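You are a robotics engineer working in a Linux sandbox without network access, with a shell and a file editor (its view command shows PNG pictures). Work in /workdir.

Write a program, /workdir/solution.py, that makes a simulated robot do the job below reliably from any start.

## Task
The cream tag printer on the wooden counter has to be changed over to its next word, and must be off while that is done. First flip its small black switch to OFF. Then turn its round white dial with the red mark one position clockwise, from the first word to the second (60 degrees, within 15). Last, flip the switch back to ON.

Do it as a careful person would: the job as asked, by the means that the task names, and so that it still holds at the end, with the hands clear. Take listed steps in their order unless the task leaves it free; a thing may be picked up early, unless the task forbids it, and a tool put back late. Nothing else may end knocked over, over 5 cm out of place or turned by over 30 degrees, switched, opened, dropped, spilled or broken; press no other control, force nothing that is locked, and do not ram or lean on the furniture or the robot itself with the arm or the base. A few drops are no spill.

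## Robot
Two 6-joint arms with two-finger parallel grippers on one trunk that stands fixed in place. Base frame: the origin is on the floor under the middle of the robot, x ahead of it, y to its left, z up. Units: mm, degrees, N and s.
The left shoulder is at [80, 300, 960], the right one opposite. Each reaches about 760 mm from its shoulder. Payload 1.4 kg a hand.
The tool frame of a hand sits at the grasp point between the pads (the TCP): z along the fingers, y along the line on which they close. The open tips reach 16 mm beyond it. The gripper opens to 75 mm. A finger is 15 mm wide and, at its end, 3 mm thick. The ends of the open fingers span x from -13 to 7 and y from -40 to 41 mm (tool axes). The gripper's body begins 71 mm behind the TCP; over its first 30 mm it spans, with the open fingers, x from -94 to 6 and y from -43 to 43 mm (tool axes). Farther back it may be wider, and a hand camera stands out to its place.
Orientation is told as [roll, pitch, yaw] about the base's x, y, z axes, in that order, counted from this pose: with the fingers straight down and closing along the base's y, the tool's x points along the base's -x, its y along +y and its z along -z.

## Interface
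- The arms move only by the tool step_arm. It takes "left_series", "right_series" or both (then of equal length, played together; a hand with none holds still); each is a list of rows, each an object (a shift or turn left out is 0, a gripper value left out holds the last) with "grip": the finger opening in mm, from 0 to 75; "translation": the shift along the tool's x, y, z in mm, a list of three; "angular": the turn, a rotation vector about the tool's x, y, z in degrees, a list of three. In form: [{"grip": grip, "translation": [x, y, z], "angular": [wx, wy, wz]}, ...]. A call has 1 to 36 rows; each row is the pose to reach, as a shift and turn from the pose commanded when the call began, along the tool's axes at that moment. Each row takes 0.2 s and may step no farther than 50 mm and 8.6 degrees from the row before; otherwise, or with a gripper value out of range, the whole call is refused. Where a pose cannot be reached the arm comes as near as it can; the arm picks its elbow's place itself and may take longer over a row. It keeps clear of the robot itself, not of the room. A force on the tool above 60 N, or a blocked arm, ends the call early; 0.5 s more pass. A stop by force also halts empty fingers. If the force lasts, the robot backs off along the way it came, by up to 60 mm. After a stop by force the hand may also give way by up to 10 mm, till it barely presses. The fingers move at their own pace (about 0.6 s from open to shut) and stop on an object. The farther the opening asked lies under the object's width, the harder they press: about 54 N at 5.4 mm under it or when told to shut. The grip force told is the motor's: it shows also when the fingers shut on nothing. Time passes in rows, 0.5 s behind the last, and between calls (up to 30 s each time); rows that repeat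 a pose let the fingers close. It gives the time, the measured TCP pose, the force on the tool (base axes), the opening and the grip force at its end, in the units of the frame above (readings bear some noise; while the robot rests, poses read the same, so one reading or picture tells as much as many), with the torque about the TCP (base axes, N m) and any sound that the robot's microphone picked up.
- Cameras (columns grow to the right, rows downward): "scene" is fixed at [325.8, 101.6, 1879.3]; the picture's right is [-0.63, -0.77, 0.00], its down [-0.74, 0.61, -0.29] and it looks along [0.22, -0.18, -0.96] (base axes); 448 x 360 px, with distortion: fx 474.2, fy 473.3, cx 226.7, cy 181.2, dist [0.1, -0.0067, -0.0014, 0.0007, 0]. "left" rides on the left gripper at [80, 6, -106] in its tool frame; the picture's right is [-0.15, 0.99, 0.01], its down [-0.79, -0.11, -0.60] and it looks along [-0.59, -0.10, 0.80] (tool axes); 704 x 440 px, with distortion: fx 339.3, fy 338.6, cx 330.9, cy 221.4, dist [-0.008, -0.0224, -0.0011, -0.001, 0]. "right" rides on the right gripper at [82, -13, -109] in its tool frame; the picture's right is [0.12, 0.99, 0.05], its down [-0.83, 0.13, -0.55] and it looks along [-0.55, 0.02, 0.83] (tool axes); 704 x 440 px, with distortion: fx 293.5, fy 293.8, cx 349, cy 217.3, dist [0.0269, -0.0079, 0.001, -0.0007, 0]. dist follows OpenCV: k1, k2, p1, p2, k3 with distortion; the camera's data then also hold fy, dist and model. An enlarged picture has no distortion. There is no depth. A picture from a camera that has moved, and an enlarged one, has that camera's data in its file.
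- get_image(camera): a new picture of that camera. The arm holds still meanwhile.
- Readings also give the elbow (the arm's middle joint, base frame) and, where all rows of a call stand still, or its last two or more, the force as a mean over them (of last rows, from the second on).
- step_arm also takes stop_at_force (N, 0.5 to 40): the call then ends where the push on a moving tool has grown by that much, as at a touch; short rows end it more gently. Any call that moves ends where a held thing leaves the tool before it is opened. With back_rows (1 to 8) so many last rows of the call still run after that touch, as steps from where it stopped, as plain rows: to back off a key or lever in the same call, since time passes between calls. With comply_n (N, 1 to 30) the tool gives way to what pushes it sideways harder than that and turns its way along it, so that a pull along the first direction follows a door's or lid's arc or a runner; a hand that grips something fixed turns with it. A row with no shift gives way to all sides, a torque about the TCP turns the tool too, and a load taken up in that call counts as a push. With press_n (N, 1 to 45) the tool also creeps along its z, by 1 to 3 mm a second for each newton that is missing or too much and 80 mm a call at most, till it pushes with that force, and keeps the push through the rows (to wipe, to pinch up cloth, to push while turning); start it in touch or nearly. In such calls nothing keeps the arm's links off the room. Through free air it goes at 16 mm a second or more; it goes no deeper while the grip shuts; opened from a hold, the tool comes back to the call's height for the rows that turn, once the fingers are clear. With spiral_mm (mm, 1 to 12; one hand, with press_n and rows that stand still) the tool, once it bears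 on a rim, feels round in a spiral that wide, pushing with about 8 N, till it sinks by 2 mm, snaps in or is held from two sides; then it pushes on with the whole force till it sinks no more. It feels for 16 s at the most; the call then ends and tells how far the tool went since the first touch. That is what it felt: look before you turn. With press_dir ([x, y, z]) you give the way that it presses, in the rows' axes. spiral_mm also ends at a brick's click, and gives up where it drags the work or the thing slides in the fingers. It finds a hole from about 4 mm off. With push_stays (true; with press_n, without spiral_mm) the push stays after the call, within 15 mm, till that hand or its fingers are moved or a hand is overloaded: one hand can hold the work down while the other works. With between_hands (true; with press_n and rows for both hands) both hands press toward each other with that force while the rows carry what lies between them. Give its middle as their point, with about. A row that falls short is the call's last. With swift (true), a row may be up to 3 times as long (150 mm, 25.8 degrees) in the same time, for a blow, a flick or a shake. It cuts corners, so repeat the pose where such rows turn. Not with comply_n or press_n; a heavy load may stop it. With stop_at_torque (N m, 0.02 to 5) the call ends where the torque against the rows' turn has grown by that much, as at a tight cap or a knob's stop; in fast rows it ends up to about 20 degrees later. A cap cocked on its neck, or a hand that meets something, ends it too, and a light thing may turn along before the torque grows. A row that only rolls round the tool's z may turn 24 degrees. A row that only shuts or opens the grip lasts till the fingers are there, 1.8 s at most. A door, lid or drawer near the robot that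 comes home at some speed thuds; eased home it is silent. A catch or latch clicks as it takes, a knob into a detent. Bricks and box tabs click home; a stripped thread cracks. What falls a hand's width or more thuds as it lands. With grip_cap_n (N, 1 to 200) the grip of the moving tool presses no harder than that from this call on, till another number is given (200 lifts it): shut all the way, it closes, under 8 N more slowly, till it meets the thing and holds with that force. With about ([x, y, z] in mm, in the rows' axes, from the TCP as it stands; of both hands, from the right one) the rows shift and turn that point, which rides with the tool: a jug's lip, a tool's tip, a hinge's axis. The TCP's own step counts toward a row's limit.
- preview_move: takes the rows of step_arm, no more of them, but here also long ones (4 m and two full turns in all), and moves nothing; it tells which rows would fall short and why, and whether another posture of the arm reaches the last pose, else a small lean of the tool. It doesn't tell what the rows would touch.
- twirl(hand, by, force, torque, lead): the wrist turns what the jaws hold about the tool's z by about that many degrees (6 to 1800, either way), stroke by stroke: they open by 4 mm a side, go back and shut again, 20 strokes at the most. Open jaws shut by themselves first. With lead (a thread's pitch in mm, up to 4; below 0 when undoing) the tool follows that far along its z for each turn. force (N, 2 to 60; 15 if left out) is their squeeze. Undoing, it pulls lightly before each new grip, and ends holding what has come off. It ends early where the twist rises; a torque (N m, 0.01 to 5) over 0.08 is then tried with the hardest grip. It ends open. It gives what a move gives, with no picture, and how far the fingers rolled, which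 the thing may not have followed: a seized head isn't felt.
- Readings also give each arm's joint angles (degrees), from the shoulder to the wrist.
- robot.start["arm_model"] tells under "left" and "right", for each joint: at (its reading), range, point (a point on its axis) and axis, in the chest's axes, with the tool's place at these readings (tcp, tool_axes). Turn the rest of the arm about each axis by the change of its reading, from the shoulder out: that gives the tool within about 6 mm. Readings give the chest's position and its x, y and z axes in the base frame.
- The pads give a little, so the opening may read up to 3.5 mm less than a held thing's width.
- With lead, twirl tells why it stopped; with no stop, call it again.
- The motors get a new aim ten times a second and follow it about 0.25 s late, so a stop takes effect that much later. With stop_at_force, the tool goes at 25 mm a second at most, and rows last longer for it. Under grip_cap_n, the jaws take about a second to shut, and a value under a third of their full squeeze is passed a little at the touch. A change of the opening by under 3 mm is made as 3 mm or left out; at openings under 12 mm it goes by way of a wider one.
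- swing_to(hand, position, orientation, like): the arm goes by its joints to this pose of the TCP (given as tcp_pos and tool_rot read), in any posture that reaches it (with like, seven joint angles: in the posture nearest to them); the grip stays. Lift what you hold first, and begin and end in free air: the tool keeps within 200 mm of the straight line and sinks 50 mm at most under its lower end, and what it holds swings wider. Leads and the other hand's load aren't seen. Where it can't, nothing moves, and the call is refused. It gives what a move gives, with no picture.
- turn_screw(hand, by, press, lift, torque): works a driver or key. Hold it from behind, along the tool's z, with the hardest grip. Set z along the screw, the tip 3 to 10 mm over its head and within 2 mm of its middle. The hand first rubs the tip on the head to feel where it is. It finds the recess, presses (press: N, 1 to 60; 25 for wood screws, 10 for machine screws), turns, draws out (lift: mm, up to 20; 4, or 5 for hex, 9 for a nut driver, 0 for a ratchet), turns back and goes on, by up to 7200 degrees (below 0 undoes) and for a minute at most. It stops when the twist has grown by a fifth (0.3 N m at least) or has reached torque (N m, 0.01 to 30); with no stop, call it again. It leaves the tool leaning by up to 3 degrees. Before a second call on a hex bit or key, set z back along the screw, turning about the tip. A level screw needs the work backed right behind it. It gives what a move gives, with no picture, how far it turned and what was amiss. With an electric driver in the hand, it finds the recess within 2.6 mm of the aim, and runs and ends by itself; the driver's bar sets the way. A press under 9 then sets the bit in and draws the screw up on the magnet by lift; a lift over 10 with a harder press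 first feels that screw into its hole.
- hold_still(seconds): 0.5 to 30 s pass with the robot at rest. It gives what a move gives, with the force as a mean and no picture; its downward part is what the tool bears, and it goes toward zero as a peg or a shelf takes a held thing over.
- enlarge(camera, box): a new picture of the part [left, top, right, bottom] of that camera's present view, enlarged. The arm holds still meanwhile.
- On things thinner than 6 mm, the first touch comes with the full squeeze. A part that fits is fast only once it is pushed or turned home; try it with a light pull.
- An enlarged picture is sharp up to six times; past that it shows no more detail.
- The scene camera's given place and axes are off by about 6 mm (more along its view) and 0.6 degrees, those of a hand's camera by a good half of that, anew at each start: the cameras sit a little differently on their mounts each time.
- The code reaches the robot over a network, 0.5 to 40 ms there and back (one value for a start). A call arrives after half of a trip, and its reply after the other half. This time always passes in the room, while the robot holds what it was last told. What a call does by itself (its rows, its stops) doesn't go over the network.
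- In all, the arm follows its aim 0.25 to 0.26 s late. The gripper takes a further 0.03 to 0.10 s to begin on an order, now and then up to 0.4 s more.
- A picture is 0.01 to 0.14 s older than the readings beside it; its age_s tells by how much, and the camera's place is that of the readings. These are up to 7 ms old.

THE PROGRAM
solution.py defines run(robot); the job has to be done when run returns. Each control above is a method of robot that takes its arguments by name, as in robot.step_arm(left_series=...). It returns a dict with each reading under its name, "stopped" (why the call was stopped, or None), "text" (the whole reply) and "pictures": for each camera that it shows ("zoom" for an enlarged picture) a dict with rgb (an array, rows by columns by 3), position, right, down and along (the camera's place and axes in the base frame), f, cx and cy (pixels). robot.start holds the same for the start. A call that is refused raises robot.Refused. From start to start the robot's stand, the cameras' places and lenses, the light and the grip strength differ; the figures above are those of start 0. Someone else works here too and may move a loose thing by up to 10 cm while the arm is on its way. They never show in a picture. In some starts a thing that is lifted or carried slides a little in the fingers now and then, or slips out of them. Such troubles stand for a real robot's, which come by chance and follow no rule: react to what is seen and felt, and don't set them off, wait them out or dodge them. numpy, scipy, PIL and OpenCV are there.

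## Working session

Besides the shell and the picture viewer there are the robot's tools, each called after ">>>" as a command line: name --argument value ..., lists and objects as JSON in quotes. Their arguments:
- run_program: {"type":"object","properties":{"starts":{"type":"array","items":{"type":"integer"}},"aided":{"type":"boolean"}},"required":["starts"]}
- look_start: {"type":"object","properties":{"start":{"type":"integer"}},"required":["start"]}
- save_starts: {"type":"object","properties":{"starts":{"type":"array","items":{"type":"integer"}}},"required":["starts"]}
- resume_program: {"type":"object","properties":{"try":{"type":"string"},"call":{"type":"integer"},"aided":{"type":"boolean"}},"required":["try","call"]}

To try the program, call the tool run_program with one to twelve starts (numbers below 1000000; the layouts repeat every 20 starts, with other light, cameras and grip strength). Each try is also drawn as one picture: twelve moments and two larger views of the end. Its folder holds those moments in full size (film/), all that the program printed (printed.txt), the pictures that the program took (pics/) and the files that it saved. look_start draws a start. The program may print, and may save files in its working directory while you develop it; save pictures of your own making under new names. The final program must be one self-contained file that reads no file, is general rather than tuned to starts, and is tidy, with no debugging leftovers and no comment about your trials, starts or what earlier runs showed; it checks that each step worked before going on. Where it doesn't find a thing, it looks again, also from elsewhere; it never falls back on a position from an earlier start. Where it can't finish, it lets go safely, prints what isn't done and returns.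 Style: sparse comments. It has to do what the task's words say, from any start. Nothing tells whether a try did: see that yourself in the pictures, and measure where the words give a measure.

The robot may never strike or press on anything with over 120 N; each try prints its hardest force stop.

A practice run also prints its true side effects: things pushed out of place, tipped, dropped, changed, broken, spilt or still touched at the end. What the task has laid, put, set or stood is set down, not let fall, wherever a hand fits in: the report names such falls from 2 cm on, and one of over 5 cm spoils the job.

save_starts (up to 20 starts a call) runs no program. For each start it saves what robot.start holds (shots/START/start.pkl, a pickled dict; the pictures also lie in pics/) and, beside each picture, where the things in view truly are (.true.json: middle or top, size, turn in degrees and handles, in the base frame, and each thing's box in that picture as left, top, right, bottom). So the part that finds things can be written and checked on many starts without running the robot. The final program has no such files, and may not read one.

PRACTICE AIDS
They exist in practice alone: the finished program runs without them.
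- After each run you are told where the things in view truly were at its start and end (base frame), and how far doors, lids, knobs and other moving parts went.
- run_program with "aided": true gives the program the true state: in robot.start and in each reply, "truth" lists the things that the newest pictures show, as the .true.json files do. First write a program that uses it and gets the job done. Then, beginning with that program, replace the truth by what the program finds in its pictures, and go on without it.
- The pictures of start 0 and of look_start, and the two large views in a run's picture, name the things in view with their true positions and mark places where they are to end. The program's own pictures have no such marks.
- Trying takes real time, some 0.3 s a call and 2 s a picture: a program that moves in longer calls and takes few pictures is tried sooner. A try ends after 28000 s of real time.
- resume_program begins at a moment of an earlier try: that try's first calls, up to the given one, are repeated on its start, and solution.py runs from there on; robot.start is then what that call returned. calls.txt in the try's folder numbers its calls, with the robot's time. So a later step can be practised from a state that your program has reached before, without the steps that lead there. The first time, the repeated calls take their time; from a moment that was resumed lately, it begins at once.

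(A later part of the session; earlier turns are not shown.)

>>> run_program --starts '[0,1,3]'

```text
start 0: the program ran to its end; ended at 91 s after 84 calls; force stops 0; side effects: none; picture: runs/006_start0/film.png
truly, at the start (base frame, mm): tag printer switch middle [722.0, -69.0, 966.0], turned to 50.0 degrees (shut 0.0, open 50.0); tag printer word dial middle [710.0, 65.0, 986.0], turned to 0.0 degrees (shut 0.0, open 180.0); laundry scale zero button middle [559.0, 204.0, 920.0], slid to -0.0 (shut 0.0, open 3.0); laundry scale middle [648.0, 296.0, 901.0], turned -85.0 degrees; creased tea towel middle [746.0, -360.0, 882.0], its own corners [[597.0, -194.0, 882.0], [624.0, -533.0, 882.0], [886.0, -521.0, 882.0], [859.0, -182.0, 882.0]], 100% lying open; soap drawer middle [671.0, 571.0, 754.0], slid to 0.0 (shut 0.0, open 368.0); tag printer print button middle [725.0, -17.0, 966.0], slid to -0.0 (shut 0.0, open 3.0); tablet drawer middle [716.0, 18.0, 754.0], slid to 0.0 (shut 0.0, open 368.0)
truly, at the end (base frame, mm): tag printer switch middle [723.0, -68.0, 966.0], turned to 50.0 degrees (shut 0.0, open 50.0); tag printer word dial middle [712.0, 66.0, 986.0], turned to 59.3 degrees (shut 0.0, open 180.0); laundry scale zero button middle [559.0, 204.0, 920.0], slid to -0.0 (shut 0.0, open 3.0); laundry scale middle [648.0, 296.0, 901.0], turned -85.0 degrees; creased tea towel middle [746.0, -360.0, 882.0], its own corners [[597.0, -194.0, 882.0], [624.0, -533.0, 882.0], [886.0, -521.0, 882.0], [859.0, -182.0, 882.0]], 100% lying open; tag printer print button middle [726.0, -16.0, 966.0], slid to -0.0 (shut 0.0, open 3.0); soap drawer middle [671.0, 571.0, 754.0], slid to 0.0 (shut 0.0, open 368.0)
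truly, parts that move: tag printer switch turns from 0 (shut) to 50 (open) degrees: 50 at the start, -0 to 50 on the way, 50 at the end; tag printer word dial turns from 0 (shut) to 180 (open) degrees: 0 at the start, 0 to 59.3 on the way, 59.3 at the end; laundry scale zero button slides from 0 (shut) to 3 (open) mm: -0 at the start, -0 to -0 on the way, -0 at the end; soap drawer slides from 0 (shut) to 368 (open) mm: 0 at the start, 0 to 0 on the way, 0 at the end; tag printer print button slides from 0 (shut) to 3 (open) mm: -0 at the start, -0 to -0 on the way, -0 at the end; tablet drawer slides from 0 (shut) to 368 (open) mm: 0 at the start, 0 to 0 on the way, 0 at the end
Done: switch to OFF.
Done: dial to the second word.
Done: switch back to ON.

start 1: the program ran to its end; ended at 94 s after 87 calls; force stops 0; side effects: none; picture: runs/006_start1/film.png
truly, at the start (base frame, mm): tag printer switch middle [743.0, -85.0, 959.0], turned to 50.0 degrees (shut 0.0, open 50.0); tag printer word dial middle [748.0, 50.0, 979.0], turned to 0.0 degrees (shut 0.0, open 180.0); laundry scale zero button middle [615.0, 206.0, 913.0], slid to -0.0 (shut 0.0, open 3.0); laundry scale middle [716.0, 286.0, 894.0], turned -93.0 degrees; creased tea towel middle [731.0, -376.0, 875.0], its own corners [[604.0, -193.0, 875.0], [587.0, -533.0, 875.0], [849.0, -554.0, 875.0], [865.0, -214.0, 875.0]], 100% lying open; rag drawer middle [722.0, -552.0, 747.0], slid to -0.0 (shut 0.0, open 368.0); tag printer print button middle [753.0, -34.0, 959.0], slid to -0.0 (shut 0.0, open 3.0)
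truly, at the end (base frame, mm): tag printer switch middle [744.0, -85.0, 959.0], turned to 50.0 degrees (shut 0.0, open 50.0); tag printer word dial middle [750.0, 50.0, 979.0], turned to 59.4 degrees (shut 0.0, open 180.0); laundry scale zero button middle [615.0, 206.0, 913.0], slid to -0.0 (shut 0.0, open 3.0); laundry scale middle [716.0, 286.0, 894.0], turned -93.0 degrees; creased tea towel middle [731.0, -376.0, 875.0], its own corners [[604.0, -193.0, 875.0], [587.0, -533.0, 875.0], [849.0, -554.0, 875.0], [865.0, -214.0, 875.0]], 100% lying open; tag printer print button middle [754.0, -33.0, 959.0], slid to -0.0 (shut 0.0, open 3.0); rag drawer middle [722.0, -552.0, 747.0], slid to -0.0 (shut 0.0, open 368.0)
truly, parts that move: tag printer switch turns from 0 (shut) to 50 (open) degrees: 50 at the start, -0 to 50 on the way, 50 at the end; tag printer word dial turns from 0 (shut) to 180 (open) degrees: 0 at the start, 0 to 59.4 on the way, 59.4 at the end; laundry scale zero button slides from 0 (shut) to 3 (open) mm: -0 at the start, -0 to -0 on the way, -0 at the end; rag drawer slides from 0 (shut) to 368 (open) mm: -0 at the start, -0 to -0 on the way, -0 at the end; tag printer print button slides from 0 (shut) to 3 (open) mm: -0 at the start, -0 to -0 on the way, -0 at the end; tablet drawer slides from 0 (shut) to 368 (open) mm: 0 at the start, 0 to 0 on the way, 0 at the end
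Done: switch to OFF.
Done: dial to the second word.
Done: switch back to ON.

start 3: the program ran to its end; ended at 91 s after 85 calls; force stops 0; side effects: none; picture: runs/006_start3/film.png
truly, at the start (base frame, mm): tag printer switch middle [695.0, -71.0, 969.0], turned to 50.0 degrees (shut 0.0, open 50.0); tag printer word dial middle [692.0, 64.0, 989.0], turned to 0.0 degrees (shut 0.0, open 180.0); laundry scale zero button middle [550.0, 212.0, 923.0], slid to -0.0 (shut 0.0, open 3.0); laundry scale middle [646.0, 298.0, 904.0], turned -89.0 degrees; creased tea towel middle [699.0, -363.0, 885.0], its own corners [[562.0, -187.0, 885.0], [565.0, -527.0, 885.0], [827.0, -533.0, 885.0], [824.0, -193.0, 885.0]], 100% lying open; rag drawer middle [701.0, -539.0, 757.0], slid to -0.0 (shut 0.0, open 368.0); measuring jug middle [622.0, 638.0, 956.0], turned -179.0 degrees; soap drawer middle [688.0, 571.0, 757.0], slid to 0.0 (shut 0.0, open 368.0); tag printer print button middle [701.0, -19.0, 969.0], slid to -0.0 (shut 0.0, open 3.0); tablet drawer middle [694.0, 16.0, 757.0], slid to 0.0 (shut 0.0, open 368.0)
truly, at the end (base frame, mm): tag printer switch middle [695.0, -71.0, 969.0], turned to 50.0 degrees (shut 0.0, open 50.0); tag printer word dial middle [693.0, 64.0, 989.0], turned to 59.3 degrees (shut 0.0, open 180.0); laundry scale zero button middle [550.0, 212.0, 923.0], slid to -0.0 (shut 0.0, open 3.0); laundry scale middle [646.0, 298.0, 904.0], turned -89.0 degrees; creased tea towel middle [699.0, -363.0, 885.0], its own corners [[562.0, -187.0, 885.0], [565.0, -527.0, 885.0], [827.0, -533.0, 885.0], [824.0, -193.0, 885.0]], 100% lying open; measuring jug middle [622.0, 638.0, 956.0], turned -179.0 degrees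; tag printer print button middle [702.0, -19.0, 969.0], slid to -0.0 (shut 0.0, open 3.0); rag drawer middle [701.0, -539.0, 757.0], slid to -0.0 (shut 0.0, open 368.0)
truly, parts that move: tag printer switch turns from 0 (shut) to 50 (open) degrees: 50 at the start, -0 to 50 on the way, 50 at the end; tag printer word dial turns from 0 (shut) to 180 (open) degrees: 0 at the start, 0 to 59.3 on the way, 59.3 at the end; laundry scale zero button slides from 0 (shut) to 3 (open) mm: -0 at the start, -0 to -0 on the way, -0 at the end; rag drawer slides from 0 (shut) to 368 (open) mm: -0 at the start, -0 to -0 on the way, -0 at the end; soap drawer slides from 0 (shut) to 368 (open) mm: 0 at the start, 0 to 0 on the way, 0 at the end; tag printer print button slides from 0 (shut) to 3 (open) mm: -0 at the start, -0 to -0 on the way, -0 at the end; tablet drawer slides from 0 (shut) to 368 (open) mm: 0 at the start, 0 to 0 on the way, 0 at the end
Done: switch to OFF.
Done: dial to the second word.
Done: switch back to ON.
```

```bash
cd /workdir && cat dev/main.py && cat dev/log.py dev/mk.sh
```

```text
"""Change the tag printer over: switch off, dial on to the second word, switch on.

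The printer is found by fitting its outline to pictures. The arms' readings are too
rough for its controls, so each hand is steered by its own camera.

Printer frame (mm): origin on the counter under the middle of the panel, x to the
right as one faces the panel, y up, z out of the panel.
"""
import itertools
from contextlib import suppress

import cv2
import numpy as np
from numpy.lib.stride_tricks import sliding_window_view
from scipy.spatial.transform import Rotation

SWITCH = np.array([80.0, 80.0, 0.0])
DIAL = np.array([-55.0, 105.0, 0.0])
MIDDLE = np.array([0.0, 90.0, 0.0])
ON, OFF = 25, -25  # the lever's slope
SECOND_WORD = 60  # clockwise from the first word, which is left of the dial
DIAL_HEIGHT, DIAL_WIDTH = 24, 31
DIAL_LEEWAY = 8
LEEWAY = np.array([2.5, 3.0, 2.0])  # of the fingers at a control

OPEN = 75
TIP = np.array([0.0, 0.0, 16.0])  # tool frame
PAD = np.array([-1.0, 0.0, 7.0])
WRIST = np.array([-44.0, 0.0, -200.0])
FINGERS_DOWN = np.diag([-1.0, 1.0, -1.0])
FINGERS_AT_PANEL = np.array([[0, -1, 0], [-1, 0, 0], [0, 0, -1.0]])
FACING_ROBOT = np.array([[0, 0, -1], [-1, 0, 0], [0, 1, 0.0]])

DARK, LIGHT, EITHER, COVER = 1, -1, 0, None  # a part against what surrounds it
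GOOD_FIT = 0.6


class Trouble(Exception):
    pass


# ---- geometry ----

def rot(axes, angles):
    return Rotation.from_euler(axes, angles, degrees=True).as_matrix()


def spin(vector):
    return Rotation.from_rotvec(vector, degrees=True).as_matrix()


def spin_of(turn):
    return Rotation.from_matrix(turn[:3, :3]).as_rotvec(degrees=True)


def pose(turn, place, point=(0, 0, 0)):
    """The pose with that orientation which puts its own `point` at `place`."""
    result = np.eye(4)
    result[:3, :3] = turn[:3, :3]
    result[:3, 3] = place - turn[:3, :3] @ point
    return result


def carry(by, points):
    return points @ by[:3, :3].T + by[:3, 3]


def upright(printer):
    yaw = np.degrees(np.arctan2(printer[0, 0], -printer[1, 0]))
    return pose(rot("z", yaw) @ FACING_ROBOT, carry(printer, MIDDLE), MIDDLE)


def box(x, y, z):
    return np.array(list(itertools.product(x, y, z)), float)


def rings(*height_radius):
    around = np.radians(np.arange(0, 360, 15))
    return np.array([[r * np.cos(a), r * np.sin(a), z] for z, r in height_radius for a in around])


def rounded_box(x, y, z, r):
    ball = rings(*[(r * np.sin(a), r * np.cos(a)) for a in np.radians(np.linspace(-90, 90, 9))])
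    return (box(*[(low + r, high - r) for low, high in (x, y, z)])[:, None] + ball).reshape(-1, 3)


# ---- shapes: lists of convex parts, from front to back ----

def lever(slope):
    return box((-7.5, 7.5), (-3.5, 3.5), (1, 25.5)) @ rot("x", -slope).T + SWITCH


def fingers(opening):
    root = np.vstack([box((-19, 7), (-1, 8), [-8]), box((-95, 7), (-3, 32), [-62])])
    end = np.vstack([box((-5, 6.3), (0, 2.8), [16]), box((-28.7, 6.3), (-0.4, 8.1), [-14])])
    return [((part + [0, opening / 2, 0]) * [1, side, 1], shade)
            for part, shade in ((root, COVER), (end, DARK)) for side in (1, -1)]


LEVER_SWEEP = np.vstack([lever(slope) for slope in (OFF - 10, 0, ON + 10)])
KNOB = (rings((0, 16), (21.5, 15), (DIAL_HEIGHT, 13)) + DIAL, EITHER)
BUTTON = (rings((0, 9.2), (5, 9.2), (6, 8.3)) + [28, 85, 0], DARK)
TRAY = (box((-54.7, 54.7), (0.5, 16.3), (0, 64.7)), DARK)
SLOT = (box((-40.2, 40.2), (19.5, 29), (0, 1)), DARK)
DISPLAY = (box((15, 85), (125.1, 151.2), [1.5]), LIGHT)
BEZEL = (box((12, 88), (122.2, 154.1), (0, 1)), DARK)
LID = (rings((170, 40), (179, 40), (182, 37))[:, [0, 2, 1]] + [0, 0, -70], DARK)
HOUSING = (rounded_box((-115, 115), (5.5, 170), (-140, 0), 12), LIGHT)
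PRINTER = [(LEVER_SWEEP, COVER), KNOB, BUTTON, TRAY, SLOT, DISPLAY, BEZEL, HOUSING]
PRINTER_FROM_ABOVE = [LID, (LEVER_SWEEP, COVER), KNOB, BUTTON, TRAY, HOUSING]


# ---- seeing ----

class View:
    """One undistorted picture. Poses of shapes are in the camera's frame."""

    def __init__(self, picture):
        self.lens = np.array([[picture["f"], 0, picture["cx"]],
                              [0, picture.get("fy", picture["f"]), picture["cy"]], [0, 0, 1]])
        self.size = picture["rgb"].shape[1::-1]
        maps = cv2.initUndistortRectifyMap(self.lens, np.array(picture.get("dist", [0] * 5), float),
                                           None, self.lens, self.size, cv2.CV_32FC1)
        self.rgb = self.sample(picture["rgb"].astype(np.float32), np.dstack(maps))
        self.grey = cv2.GaussianBlur(self.rgb.mean(axis=2), (0, 0), 0.8)
        axes = np.array([picture["right"], picture["down"], picture["along"]]).T
        self.camera = pose(spin(spin_of(axes)), picture["position"])
        self.hidden = np.zeros(self.grey.shape, np.uint8)

    @staticmethod
    def sample(image, pixels):
        return cv2.remap(image, pixels.astype(np.float32), None, cv2.INTER_LINEAR,
                         borderMode=cv2.BORDER_REPLICATE)

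    def project(self, at, points):
        rays = carry(at, points) @ self.lens.T
        return rays[..., :2] / np.maximum(rays[..., 2:], 20)

    def ray(self, pixel):
        ray = np.linalg.solve(self.lens, [*pixel, 1])
        return ray / np.linalg.norm(ray)

    def silhouette(self, at, part):
        hull = cv2.convexHull(np.round(self.project(at, part)).astype(np.int32))
        return cv2.fillConvexPoly(np.zeros_like(self.hidden), hull, 1)

    def hide(self, shape, at):
        for part, _ in shape:
            self.hidden |= cv2.dilate(self.silhouette(at, part), np.ones((5, 5), np.uint8))

    def outline(self, shape, at, gap):
        """Visible outline points, their outward normals in the picture and their shades."""
        covered = self.hidden.copy()
        found = []
        for part, shade in shape:
            pixels = self.project(at, part)
            first = cv2.convexHull(pixels.astype(np.float32), returnPoints=False)[:, 0]
            if shade is not COVER:
                second = np.roll(first, -1)
                sides = pixels[second] - pixels[first]
                lengths = np.linalg.norm(sides, axis=1) + 1e-9
                ends = np.cumsum(lengths)
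                along = np.arange(gap / 2, ends[-1], gap)
                side = np.searchsorted(ends, along)
                rest = ((ends[side] - along) / lengths[side])[:, None]
                points = part[first[side]] * rest + part[second[side]] * (1 - rest)
                normals = sides[side, ::-1] * [1, -1] / lengths[side, None]
                spots = np.round(self.project(at, points)).astype(int)
                seen = ((spots >= 3) & (spots < np.array(self.size) - 3)).all(axis=1)
                seen[seen] = covered[spots[seen, 1], spots[seen, 0]] == 0
                found.append((points[seen], normals[seen], np.full(seen.sum(), shade)))
            cv2.fillConvexPoly(covered, np.round(pixels[first]).astype(np.int32), 1)
        return [np.concatenate(column) for column in zip(*found)]

    def edges(self, pixels, normals, shades, reach):
        """How far along each normal the picture has an edge, and how clear it is (0 to 1)."""
        steps = np.arange(-reach - 2, reach + 3)
        lines = self.sample(self.grey, pixels[:, None] + steps[:, None] * normals[:, None])
        rise = (lines[:, 2:] - lines[:, :-2]) / (lines.mean(axis=1, keepdims=True) + 10)
        rise = np.where(shades[:, None] == EITHER, abs(rise), rise * shades[:, None])
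        inner = rise[:, 1:-1]
        peaks = inner * ((inner >= rise[:, :-2]) & (inner > rise[:, 2:]))
        peaks *= np.exp(-0.5 * (steps[2:-2] / reach) ** 2)
        row, best = np.arange(len(pixels)), peaks.argmax(axis=1)
        before, top, after = (rise[row, best + k] for k in range(3))
        fine = (before - after) / np.minimum(2 * (before - 2 * top + after), -1e-6)
        return best - reach + np.clip(fine, -0.5, 0.5), np.clip(peaks[row, best] / 0.15, 0, 1)

    def search(self, shape, guesses, reach):
        """Slide each guess over the picture to where it matches; best matches first."""
        down, right = np.gradient(np.log(cv2.GaussianBlur(self.grey, (0, 0), 2) + 10))
        scale = np.hypot(right, down) + 0.02
        windows = [sliding_window_view(np.pad(slope / scale, reach), (2 * reach + 1,) * 2)
                   [:, :, ::2, ::2] for slope in (right, down)]
        matches = []
        for at in guesses:
            points, normals, shades = self.outline(shape, at, 8)
            if len(points) < 15:
                continue
            x, y = np.round(self.project(at, points)).astype(int).T
            wanted = (normals.T * shades).astype(np.float32)
            score = sum(np.einsum("i,ijk->jk", w, window[y, x]) for w, window in zip(wanted, windows))
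            shift = 2 * np.array(np.unravel_index(score.argmax(), score.shape)[::-1]) - reach
            middle = points.mean(axis=0)
            ray = self.ray(self.project(at, middle) + shift)
            matches.append((score.max() / (len(points) + 60),
                            pose(at, ray / ray[2] * carry(at, middle)[2], middle)))
        return [at for _, at in sorted(matches, key=lambda match: -match[0])]

    def refine(self, shape, guess, turn_slack, reaches=(12, 10, 8, 6, 4, 3, 2, 2)):
        """Pull the outline on to the edges. Gives the share of it that fits, and the pose."""
        middle = np.mean([part.mean(axis=0) for part, shade in shape if shade is not COVER], axis=0)
        stiffness = 1 / np.repeat([turn_slack, 50.0], 3) ** 2
        change = np.zeros(6)

        def changed(by):
            return guess @ pose(spin(by[:3]), middle + by[3:], middle)

        def misses(by):
            return ((self.project(changed(by), points) - pixels) * normals).sum(axis=1) - offsets

        for reach in reaches:
            points, normals, shades = self.outline(shape, changed(change), 3)
            if len(points) < 40:
                return 0.0, guess
            pixels = self.project(changed(change), points)
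            offsets, clear = self.edges(pixels, normals, shades, reach)
            for spread in (reach, reach / 2, reach / 3):
                miss = misses(change)
                slopes = np.array([misses(change + d) - miss for d in np.eye(6) * 0.01]) / 0.01
                weighted = slopes * 0.2 * clear / (1 + (miss / spread) ** 2) ** 2
                change = change - np.linalg.solve(weighted @ slopes.T + np.diag(stiffness),
                                                  weighted @ miss + stiffness * change)
        return np.mean((abs(misses(change)) < 1) & (clear > 0.3)), changed(change)

    def printer_near(self, guess):
        """The printer's pose from a rough one, or None."""
        middle = carry(guess, MIDDLE)
        sight = middle / np.linalg.norm(middle)
        fits = [self.refine(PRINTER, guess, 5)]
        for reach in (20, 70, 170):
            if max(share for share, _ in fits) > GOOD_FIT + 0.12:
                break
            guesses = [pose(spin(sight * roll) @ guess[:3, :3], middle * far, MIDDLE)
                       for roll in (-6, -3, 0, 3, 6)
                       for far in np.exp(np.linspace(-1, 1, 3 + reach // 20 * 2) * reach / 400)]
            fits += [self.refine(PRINTER, at, 5) for at in self.search(PRINTER, guesses, reach)[:5]]
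        share, at = max(fits, key=lambda fit: fit[0])
        share, at = self.refine(PRINTER, at, 5, (6, 4, 3, 2, 2))
        return at if share > GOOD_FIT else None

    def candidates(self, shape):
        """Likely poses of the printer, wherever it stands within reach."""
        eye, from_base = self.camera[:3, 3], np.linalg.inv(self.camera)
        guesses = []
        for pixel in itertools.product(*[range(40, length, 80) for length in self.size]):
            ray = self.camera[:3, :3] @ self.ray(pixel)
            for far in np.geomspace(220, 1700, 30):
                place = eye + far * ray
                if 450 < place[0] < 1000 and abs(place[1]) < 500 and 850 < place[2] < 1100:
                    guesses += [from_base @ pose(rot("z", yaw) @ FACING_ROBOT, place, MIDDLE)
                                for yaw in range(-32, 33, 8)]
        return self.search(shape, guesses, 44)

    def lever_slope(self, printer):
        area = (self.silhouette(printer, LEVER_SWEEP) > 0) & (self.hidden == 0)
        if area.sum() < 100:
            return None
        darkness = -np.log(self.grey[area] + 10)
        matches = []
        for slope in range(OFF - 5, ON + 6, 5):
            inside = self.silhouette(printer, lever(slope))[area]
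            if 0 < inside.mean() < 1:
                matches.append((np.corrcoef(inside, darkness)[0, 1], slope))
        match, slope = max(matches, default=(0, None))
        self.match = match
        return slope if match > 0.5 else None

    def shows_word(self, printer):
        """Whether the display has writing on it (it is blank when off); None if out of sight."""
        x, y = np.meshgrid(np.arange(19, 82.0), np.arange(129, 148.0))
        pixels = self.project(printer, np.dstack([x, y, np.full_like(x, 1.5)]))
        seen = ((pixels > 0) & (pixels < self.size)).all(axis=2)
        grey = self.sample(self.grey, pixels)[seen & (self.sample(self.hidden, pixels) == 0)]
        if len(grey) < x.size / 3:
            return None
        self.ink = np.percentile(grey, 10) / np.percentile(grey, 60)  #D
        return np.percentile(grey, 10) < 0.8 * np.percentile(grey, 60)

    def switch_is(self, printer, state):
        slope = self.lever_slope(printer)
        return slope is not None and slope / state > 0.5 and self.shows_word(printer) == (state == ON)

    def dial_angle(self, printer):
        left, up = np.meshgrid(*[np.arange(-16, 16, 0.2)] * 2)
        top = np.dstack([-left, up, np.full_like(up, DIAL_HEIGHT)]) + DIAL
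        colour = np.log(self.sample(self.rgb, self.project(printer, top)) + 15)
        red = cv2.GaussianBlur(colour[..., 0] - colour[..., 1], (0, 0), 2)
        red = (red - np.median(red)) * (np.hypot(left, up) < 16)
        if red.max() < 0.12:
            return None
        _, patches = cv2.connectedComponents((red > red.max() / 2).astype(np.uint8))
        mark = np.dstack([left, up])[patches == patches.flat[red.argmax()]]
        if len(mark) < 200:
            return None
        outward = mark.mean(axis=0) / np.linalg.norm(mark.mean(axis=0))
        lengthwise = np.linalg.eigh(np.cov(mark.T))[1][:, 1]
        self.dbg = (red.max(), len(mark), np.degrees(np.arctan2(*outward[::-1])), np.degrees(np.arctan2(*(lengthwise * (lengthwise @ outward))[::-1])))
        pointing = outward + 2 * lengthwise * (lengthwise @ outward)
        return np.degrees(np.arctan2(pointing[1], pointing[0]))


# ---- moving ----

def aim(roll, dip=0):
    """Fingers at the panel and dipped. Roll counts clockwise from the camera being under them."""
    return rot("x", -dip) @ FINGERS_AT_PANEL @ rot("z", roll)


class Hand:
    """One arm. `read` and `command` are poses of the tool in the base frame. `at` is its true
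    pose in the printer's frame: what the last picture showed, carried on by the readings."""

    def __init__(self, robot, side):
        self.robot, self.side = robot, side
        self.outward = 1 if side == "left" else -1
        self.note(robot.start)
        self.command = self.read
        self.rest = pose(FACING_ROBOT @ aim(-90 * self.outward),
                         self.read[:3, 3] + [60, 30 * self.outward, 160])
        self.raised = self.at_panel = self.calibrated = False
        self.calibrate(View(robot.start["pictures"][side]))

    def note(self, reply):
        self.read = pose(rot("xyz", reply[f"{self.side}_tool_rot"]) @ FINGERS_DOWN,
                         reply[f"{self.side}_tcp_pos"])
        self.opening = reply[f"{self.side}_gripper_width"]

    def calibrate(self, view):
        """Find the tool's pose in the camera's frame by the fingertips."""
        shape = fingers(self.opening)
        self.mount = np.linalg.inv(view.camera) @ self.read
        for guess in view.search(shape, [self.mount], 24):
            share, mount = view.refine(shape, guess, 0.2, (8, 6, 4, 3, 2, 2))
            LOG('calib', self.side, share, (mount - self.mount)[:3, 3])  #D
            if share > 0.75 and np.linalg.norm((mount - self.mount)[:3, 3]) < 20:
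                self.mount, self.calibrated = mount, True

    def anchor(self, printer, at):
        self.axes = upright(printer)[:3, :3]
        self.read_then, self.at_then = self.read, at

    @property
    def at(self):
        shift = carry(self.read, WRIST) - carry(self.read_then, WRIST)
        return pose(self.at_then @ np.linalg.inv(self.read_then) @ self.read,
                    carry(self.at_then, WRIST) + self.axes.T @ shift, WRIST)

    def reading_for(self, goal):
        shift = carry(goal, WRIST) - carry(self.at, WRIST)
        return pose(self.read @ np.linalg.inv(self.at) @ goal,
                    carry(self.read, WRIST) + self.axes @ shift, WRIST)

    def command_for(self, goal):
        """The command leads the goal by as much as the soft arm trails it now."""
        reading = self.reading_for(goal)
        return pose(self.command @ np.linalg.inv(self.read) @ reading,
                    (reading + self.command - self.read)[:3, 3])

    def play(self, commands, grip=None, **options):
        steps = [np.linalg.inv(self.command) @ command for command in commands]
        rows = [{"translation": step[:3, 3].tolist(), "angular": spin_of(step).tolist()}
                for step in steps]
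        if grip is not None:
            rows = [dict(row, grip=grip) for row in rows]
        reply = self.robot.step_arm(**{f"{self.side}_series": rows}, **options)
        self.note(reply)
        self.command = self.read if reply["stopped"] else commands[-1]
        LOG('play', self, steps, reply)  #D
        if reply["stopped"]:
            raise Trouble(f"the {self.side} arm was stopped: {reply['stopped']}")
        return reply

    def travel(self, command, pace=30, grip=None):
        way = np.linalg.inv(self.command) @ command
        shift, turn = way[:3, 3], spin_of(way)
        rows = min(36, int(max(np.linalg.norm(shift) / pace, np.linalg.norm(turn) / 7)) + 1)
        return self.play([self.command @ pose(spin(turn * k), shift * k)
                          for k in np.arange(1, rows + 1) / rows], grip)

    def go(self, goal, pace=10, grip=None):
        return self.travel(self.command_for(goal), pace, grip)

    def set_grip(self, opening, **options):
        self.play([self.command] * 3, opening, **options)

    def view(self):
        view = View(self.robot.get_image(camera=self.side)["pictures"][self.side])
        if not self.calibrated and self.opening > 60:
            self.calibrate(view)
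        view.hide(fingers(self.opening), self.mount)
        return view

    def look(self):
        """Fix the hand's pose by a new picture; gives the picture and the printer's pose in it."""
        for _ in range(2):
            view = self.view()
            printer = view.printer_near(self.mount @ np.linalg.inv(self.at))
            LOG('look', self, view, printer)  #D
            if printer is not None:
                self.anchor(view.camera @ printer, np.linalg.inv(printer) @ self.mount)
                return view, printer
        raise Trouble(f"the {self.side} camera doesn't find the panel")

    def lift(self):
        if not self.raised:
            self.travel(pose(self.read, [*self.read[:2, 3], self.rest[2, 3] - 40]))
            self.travel(self.rest)
            self.raised = True

    def face(self, printer, turn, x):
        """Come before the panel, far enough off for the readings' error, and look at it."""
        self.lift()
        self.anchor(printer, np.linalg.inv(printer) @ self.read)
        self.at_panel = True
        for place in ([x, 135, 160], [x - 50, 155, 190], [x + 50, 155, 190]):
            self.travel(self.reading_for(pose(turn, place)), grip=OPEN)
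            with suppress(Trouble):
                seen = self.look()
                if self.calibrated:
                    return seen
        raise Trouble(f"the {self.side} camera doesn't find the panel and the fingers")

    def approach(self, turn, point, place, clear, grip):
        """Bring a point of the tool straight in to a place, lined up by the depth `clear`.

        Corrections are blended into forward steps, which keeps the joints' friction on one side.
        """
        for more in (55, 35, 20, 8, 0):
            self.go(pose(turn, [*place[:2], clear + more], point), 12, grip)
            if more in (55, 8):
                self.look()
        self.line_up(turn, point, [*place[:2], clear], LEEWAY + 1, 100)
        for depth in np.linspace(clear, place[2], 4)[1:]:
            self.go(pose(turn, [*place[:2], depth], point), 5)
        return self.line_up(turn, point, place, LEEWAY, 12)

    def line_up(self, turn, point, place, leeway, most):
        for _ in range(5):
            seen = self.look()
            miss = abs(carry(self.at, point) - place)
            if (miss < leeway).all():
                return seen
            if miss.max() > most:
                break
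            for _ in range(8):
                self.go(pose(turn, place, point), 5)
                if (abs(carry(self.at, point) - place) < 0.6 * leeway).all():
                    break
        raise Trouble(f"the {self.side} hand doesn't line up with its control")

    def relax(self):
        self.travel(self.reading_for(pose(self.at, self.at[:3, 3] + [0, 0, 2])), 15)

    def back_off(self, depth, rise):
        x, y, z = carry(self.at, TIP)
        if z < depth - 10:
            self.travel(self.reading_for(pose(self.at, [x, y + rise, depth], TIP)), 12)

    def withdraw(self):
        if self.at_panel:
            if carry(self.at, TIP)[2] < 35:
                self.relax()
                if self.opening > 10:
                    self.set_grip(OPEN)
            self.back_off(55, 10)
            self.back_off(130, 45)
        self.lift()
        self.travel(self.rest, grip=OPEN)
        self.at_panel = False


# ---- the job ----

def find_printer(hand):
    """The printer's rough pose in the base frame, by the scene camera or else the hand's."""
    for _ in range(2):
        view = View(hand.robot.get_image(camera="scene")["pictures"]["scene"])
        fits = [view.refine(PRINTER_FROM_ABOVE, guess, 1, (6, 5, 4, 3, 2, 2))
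                for guess in view.candidates(PRINTER_FROM_ABOVE)[:12]]
        share, printer = max(fits, key=lambda fit: fit[0], default=(0, None))
        LOG('scene', upright(view.camera @ printer), share)  #D
        if share > GOOD_FIT:
            return upright(view.camera @ printer)
        hand.lift()
    for yaw in (35, 15, 55):
        turn = rot("z", -yaw * hand.outward) @ FACING_ROBOT @ aim(-90 * hand.outward, 10)
        hand.travel(pose(turn, hand.rest[:3, 3] + [0, -180 * hand.outward, 0]))
        view = hand.view()
        for guess in view.candidates(PRINTER)[:3]:
            printer = view.printer_near(guess)
            LOG('lookout', yaw, printer is not None and carry(view.camera @ printer, DIAL))  #D
            if printer is not None:
                return upright(view.camera @ printer)
    raise Trouble("the printer isn't found")


def flip_switch(hand, state):
    """Push the lever's end down with the shut fingertips, or up with the lower finger's pad."""
    if state == OFF:
        turn, grip, start, end = aim(90, 15), 0, 105, 80
    else:
        turn, grip, start, end = aim(90), 60, 87, 112
    way = np.sign(end - start)
    view, printer = hand.face(find_printer(hand), turn, 30)
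    if view.switch_is(printer, state):
        return
    hand.approach(turn, TIP, [SWITCH[0], start, 11], 36, grip)
    # Each step adds to the push. The tips ease outward, as the lever's end does on its arc.
    for step in range(1, 21):
        height = carry(hand.at, TIP)[1]
        reply = hand.go(pose(turn, [SWITCH[0], height + 6 * way, min(11 + step / 2, 16)], TIP))
        to_go = (end - carry(hand.at, TIP)[1]) * way
        if to_go < (12 if "click" in (reply.get("heard") or "") else 3):
            break
    hand.relax()
    hand.back_off(70, 10)
    view, printer = hand.look()
    if not view.switch_is(printer, state):
        raise Trouble("the switch isn't seen to have gone over")


def turn_dial(hand, word):
    """Take the dial by its sides and turn it about its own axis."""
    turn = aim(-103) @ rot("y", 8)  # the lean keeps the camera off the counter as the hand turns
    hand.face(find_printer(hand), turn, -10)
    view, printer = hand.approach(turn, PAD, DIAL + [0, 0, 16], 45, OPEN)
    angle = view.dial_angle(printer)
    if angle is None:
        raise Trouble("the dial's mark isn't seen")
    if abs(word - angle) < DIAL_LEEWAY:
        return
    hand.set_grip(0, grip_cap_n=30)
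    if abs(hand.opening - DIAL_WIDTH) > 5:
        raise Trouble("the fingers don't hold the dial")
    sweep = np.linspace(0, np.clip(word - angle, -10, 65), 13)[1:]
    hand.play([hand.command_for(pose(rot("z", -by), DIAL, DIAL) @ hand.at) for by in sweep])
    hand.relax()
    hand.set_grip(OPEN)
    hand.back_off(55, 15)
    view, printer = hand.look()
    angle = view.dial_angle(printer)
    if angle is None or abs(word - angle) > DIAL_LEEWAY:
        raise Trouble("the dial's mark isn't seen at the second word")


def attempt(action, hand, *arguments):
    try:
        action(hand, *arguments)
    except (Trouble, hand.robot.Refused) as trouble:
        print(f"Trouble: {trouble}.")
        return False
    return True


def run(robot):
    left, right = Hand(robot, "left"), Hand(robot, "right")
    steps = [("switch to OFF", flip_switch, right, OFF),
             ("dial to the second word", turn_dial, left, SECOND_WORD),
             ("switch back to ON", flip_switch, right, ON)]
    failures = 0
    while steps and failures < 4:
        name, action, hand, goal = steps[0]
        if attempt(action, hand, goal):
            print(f"Done: {name}.")
            steps, failures = steps[1:], 0
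        else:
            failures += 1
        if not any(attempt(Hand.withdraw, hand) for _ in range(3)):
            print(f"Not done: the {hand.side} hand isn't drawn clear.")
            break
    for name, *_ in steps:
        print(f"Not done: {name}.")


np.set_printoptions(suppress=True, precision=1, linewidth=200)
def _w(*a):
    with open('trace.txt', 'a') as f: print(*a, file=f)
def LOG(kind, *a):
    if kind == 'play':
        h, steps, r = a
        extra = [l for l in r['text'].split('\n') if not l.startswith(('left_', 'right_', 'time', 'chest')) and 'joints allow' not in l]
        ok = hasattr(h, 'axes')
        _w(f"{r['time']:5.1f}", h.side[0], 'cmd', (h.at[:3, :3] if ok else np.eye(3)) @ steps[-1][:3, 3], 'at', carry(h.at, TIP if h.side == 'right' else PAD) if ok else h.read[:3, 3], 'lag', (h.axes.T if ok else np.eye(3)) @ (h.command - h.read)[:3, 3], round(np.linalg.norm(spin_of(h.command @ np.linalg.inv(h.read))), 1), 'F', r[h.side + '_force'], 'Mx', r[h.side + '_moment'][0], 'w', h.opening, 'j6', r[h.side + '_joint angles'][-1], r['stopped'] or '', *extra, *[(k, v) for k, v in r.items() if not k.startswith(('left', 'right', 'time', 'chest', 'text', 'stopped', 'pictures', 'truth'))])
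    elif kind == 'look':
        h, v, p = a
        import pickle; pickle.dump((h.side, v.rgb.round().astype('u1'), v.lens, np.packbits(v.hidden), p, h.mount @ np.linalg.inv(h.at), carry(h.at, TIP)), open('looks.pkl', 'ab'))
        if p is None: return _w('      LOOK none')
        at = np.linalg.inv(p) @ h.mount; pt = TIP if h.side == 'right' else PAD
        v.match = 0
        s = v.lever_slope(p); d = v.dial_angle(p) if h.side == 'left' else None
        _w('      LOOK', round(v.refine(PRINTER, p, 5, (2,))[0], 2), 'at', carry(at, pt), 'jump', carry(at, pt) - carry(h.at, pt), spin_of(at @ np.linalg.inv(h.at)), 'lever', s, round(v.match, 2), 'word', v.shows_word(p), round(float(getattr(v, 'ink', 0)), 2), 'dial', d if d is None else round(d, 1))
    elif kind == 'scene':
        _w('scene', None if a[0] is None else carry(a[0], DIAL), round(a[1], 2))
    else: _w(kind, *a)
#!/bin/bash
cd /workdir/dev
if [ "$1" = clean ]; then grep -v '#D$' main.py > ../solution.py; else cat main.py log.py $1 > ../solution.py; fi
```

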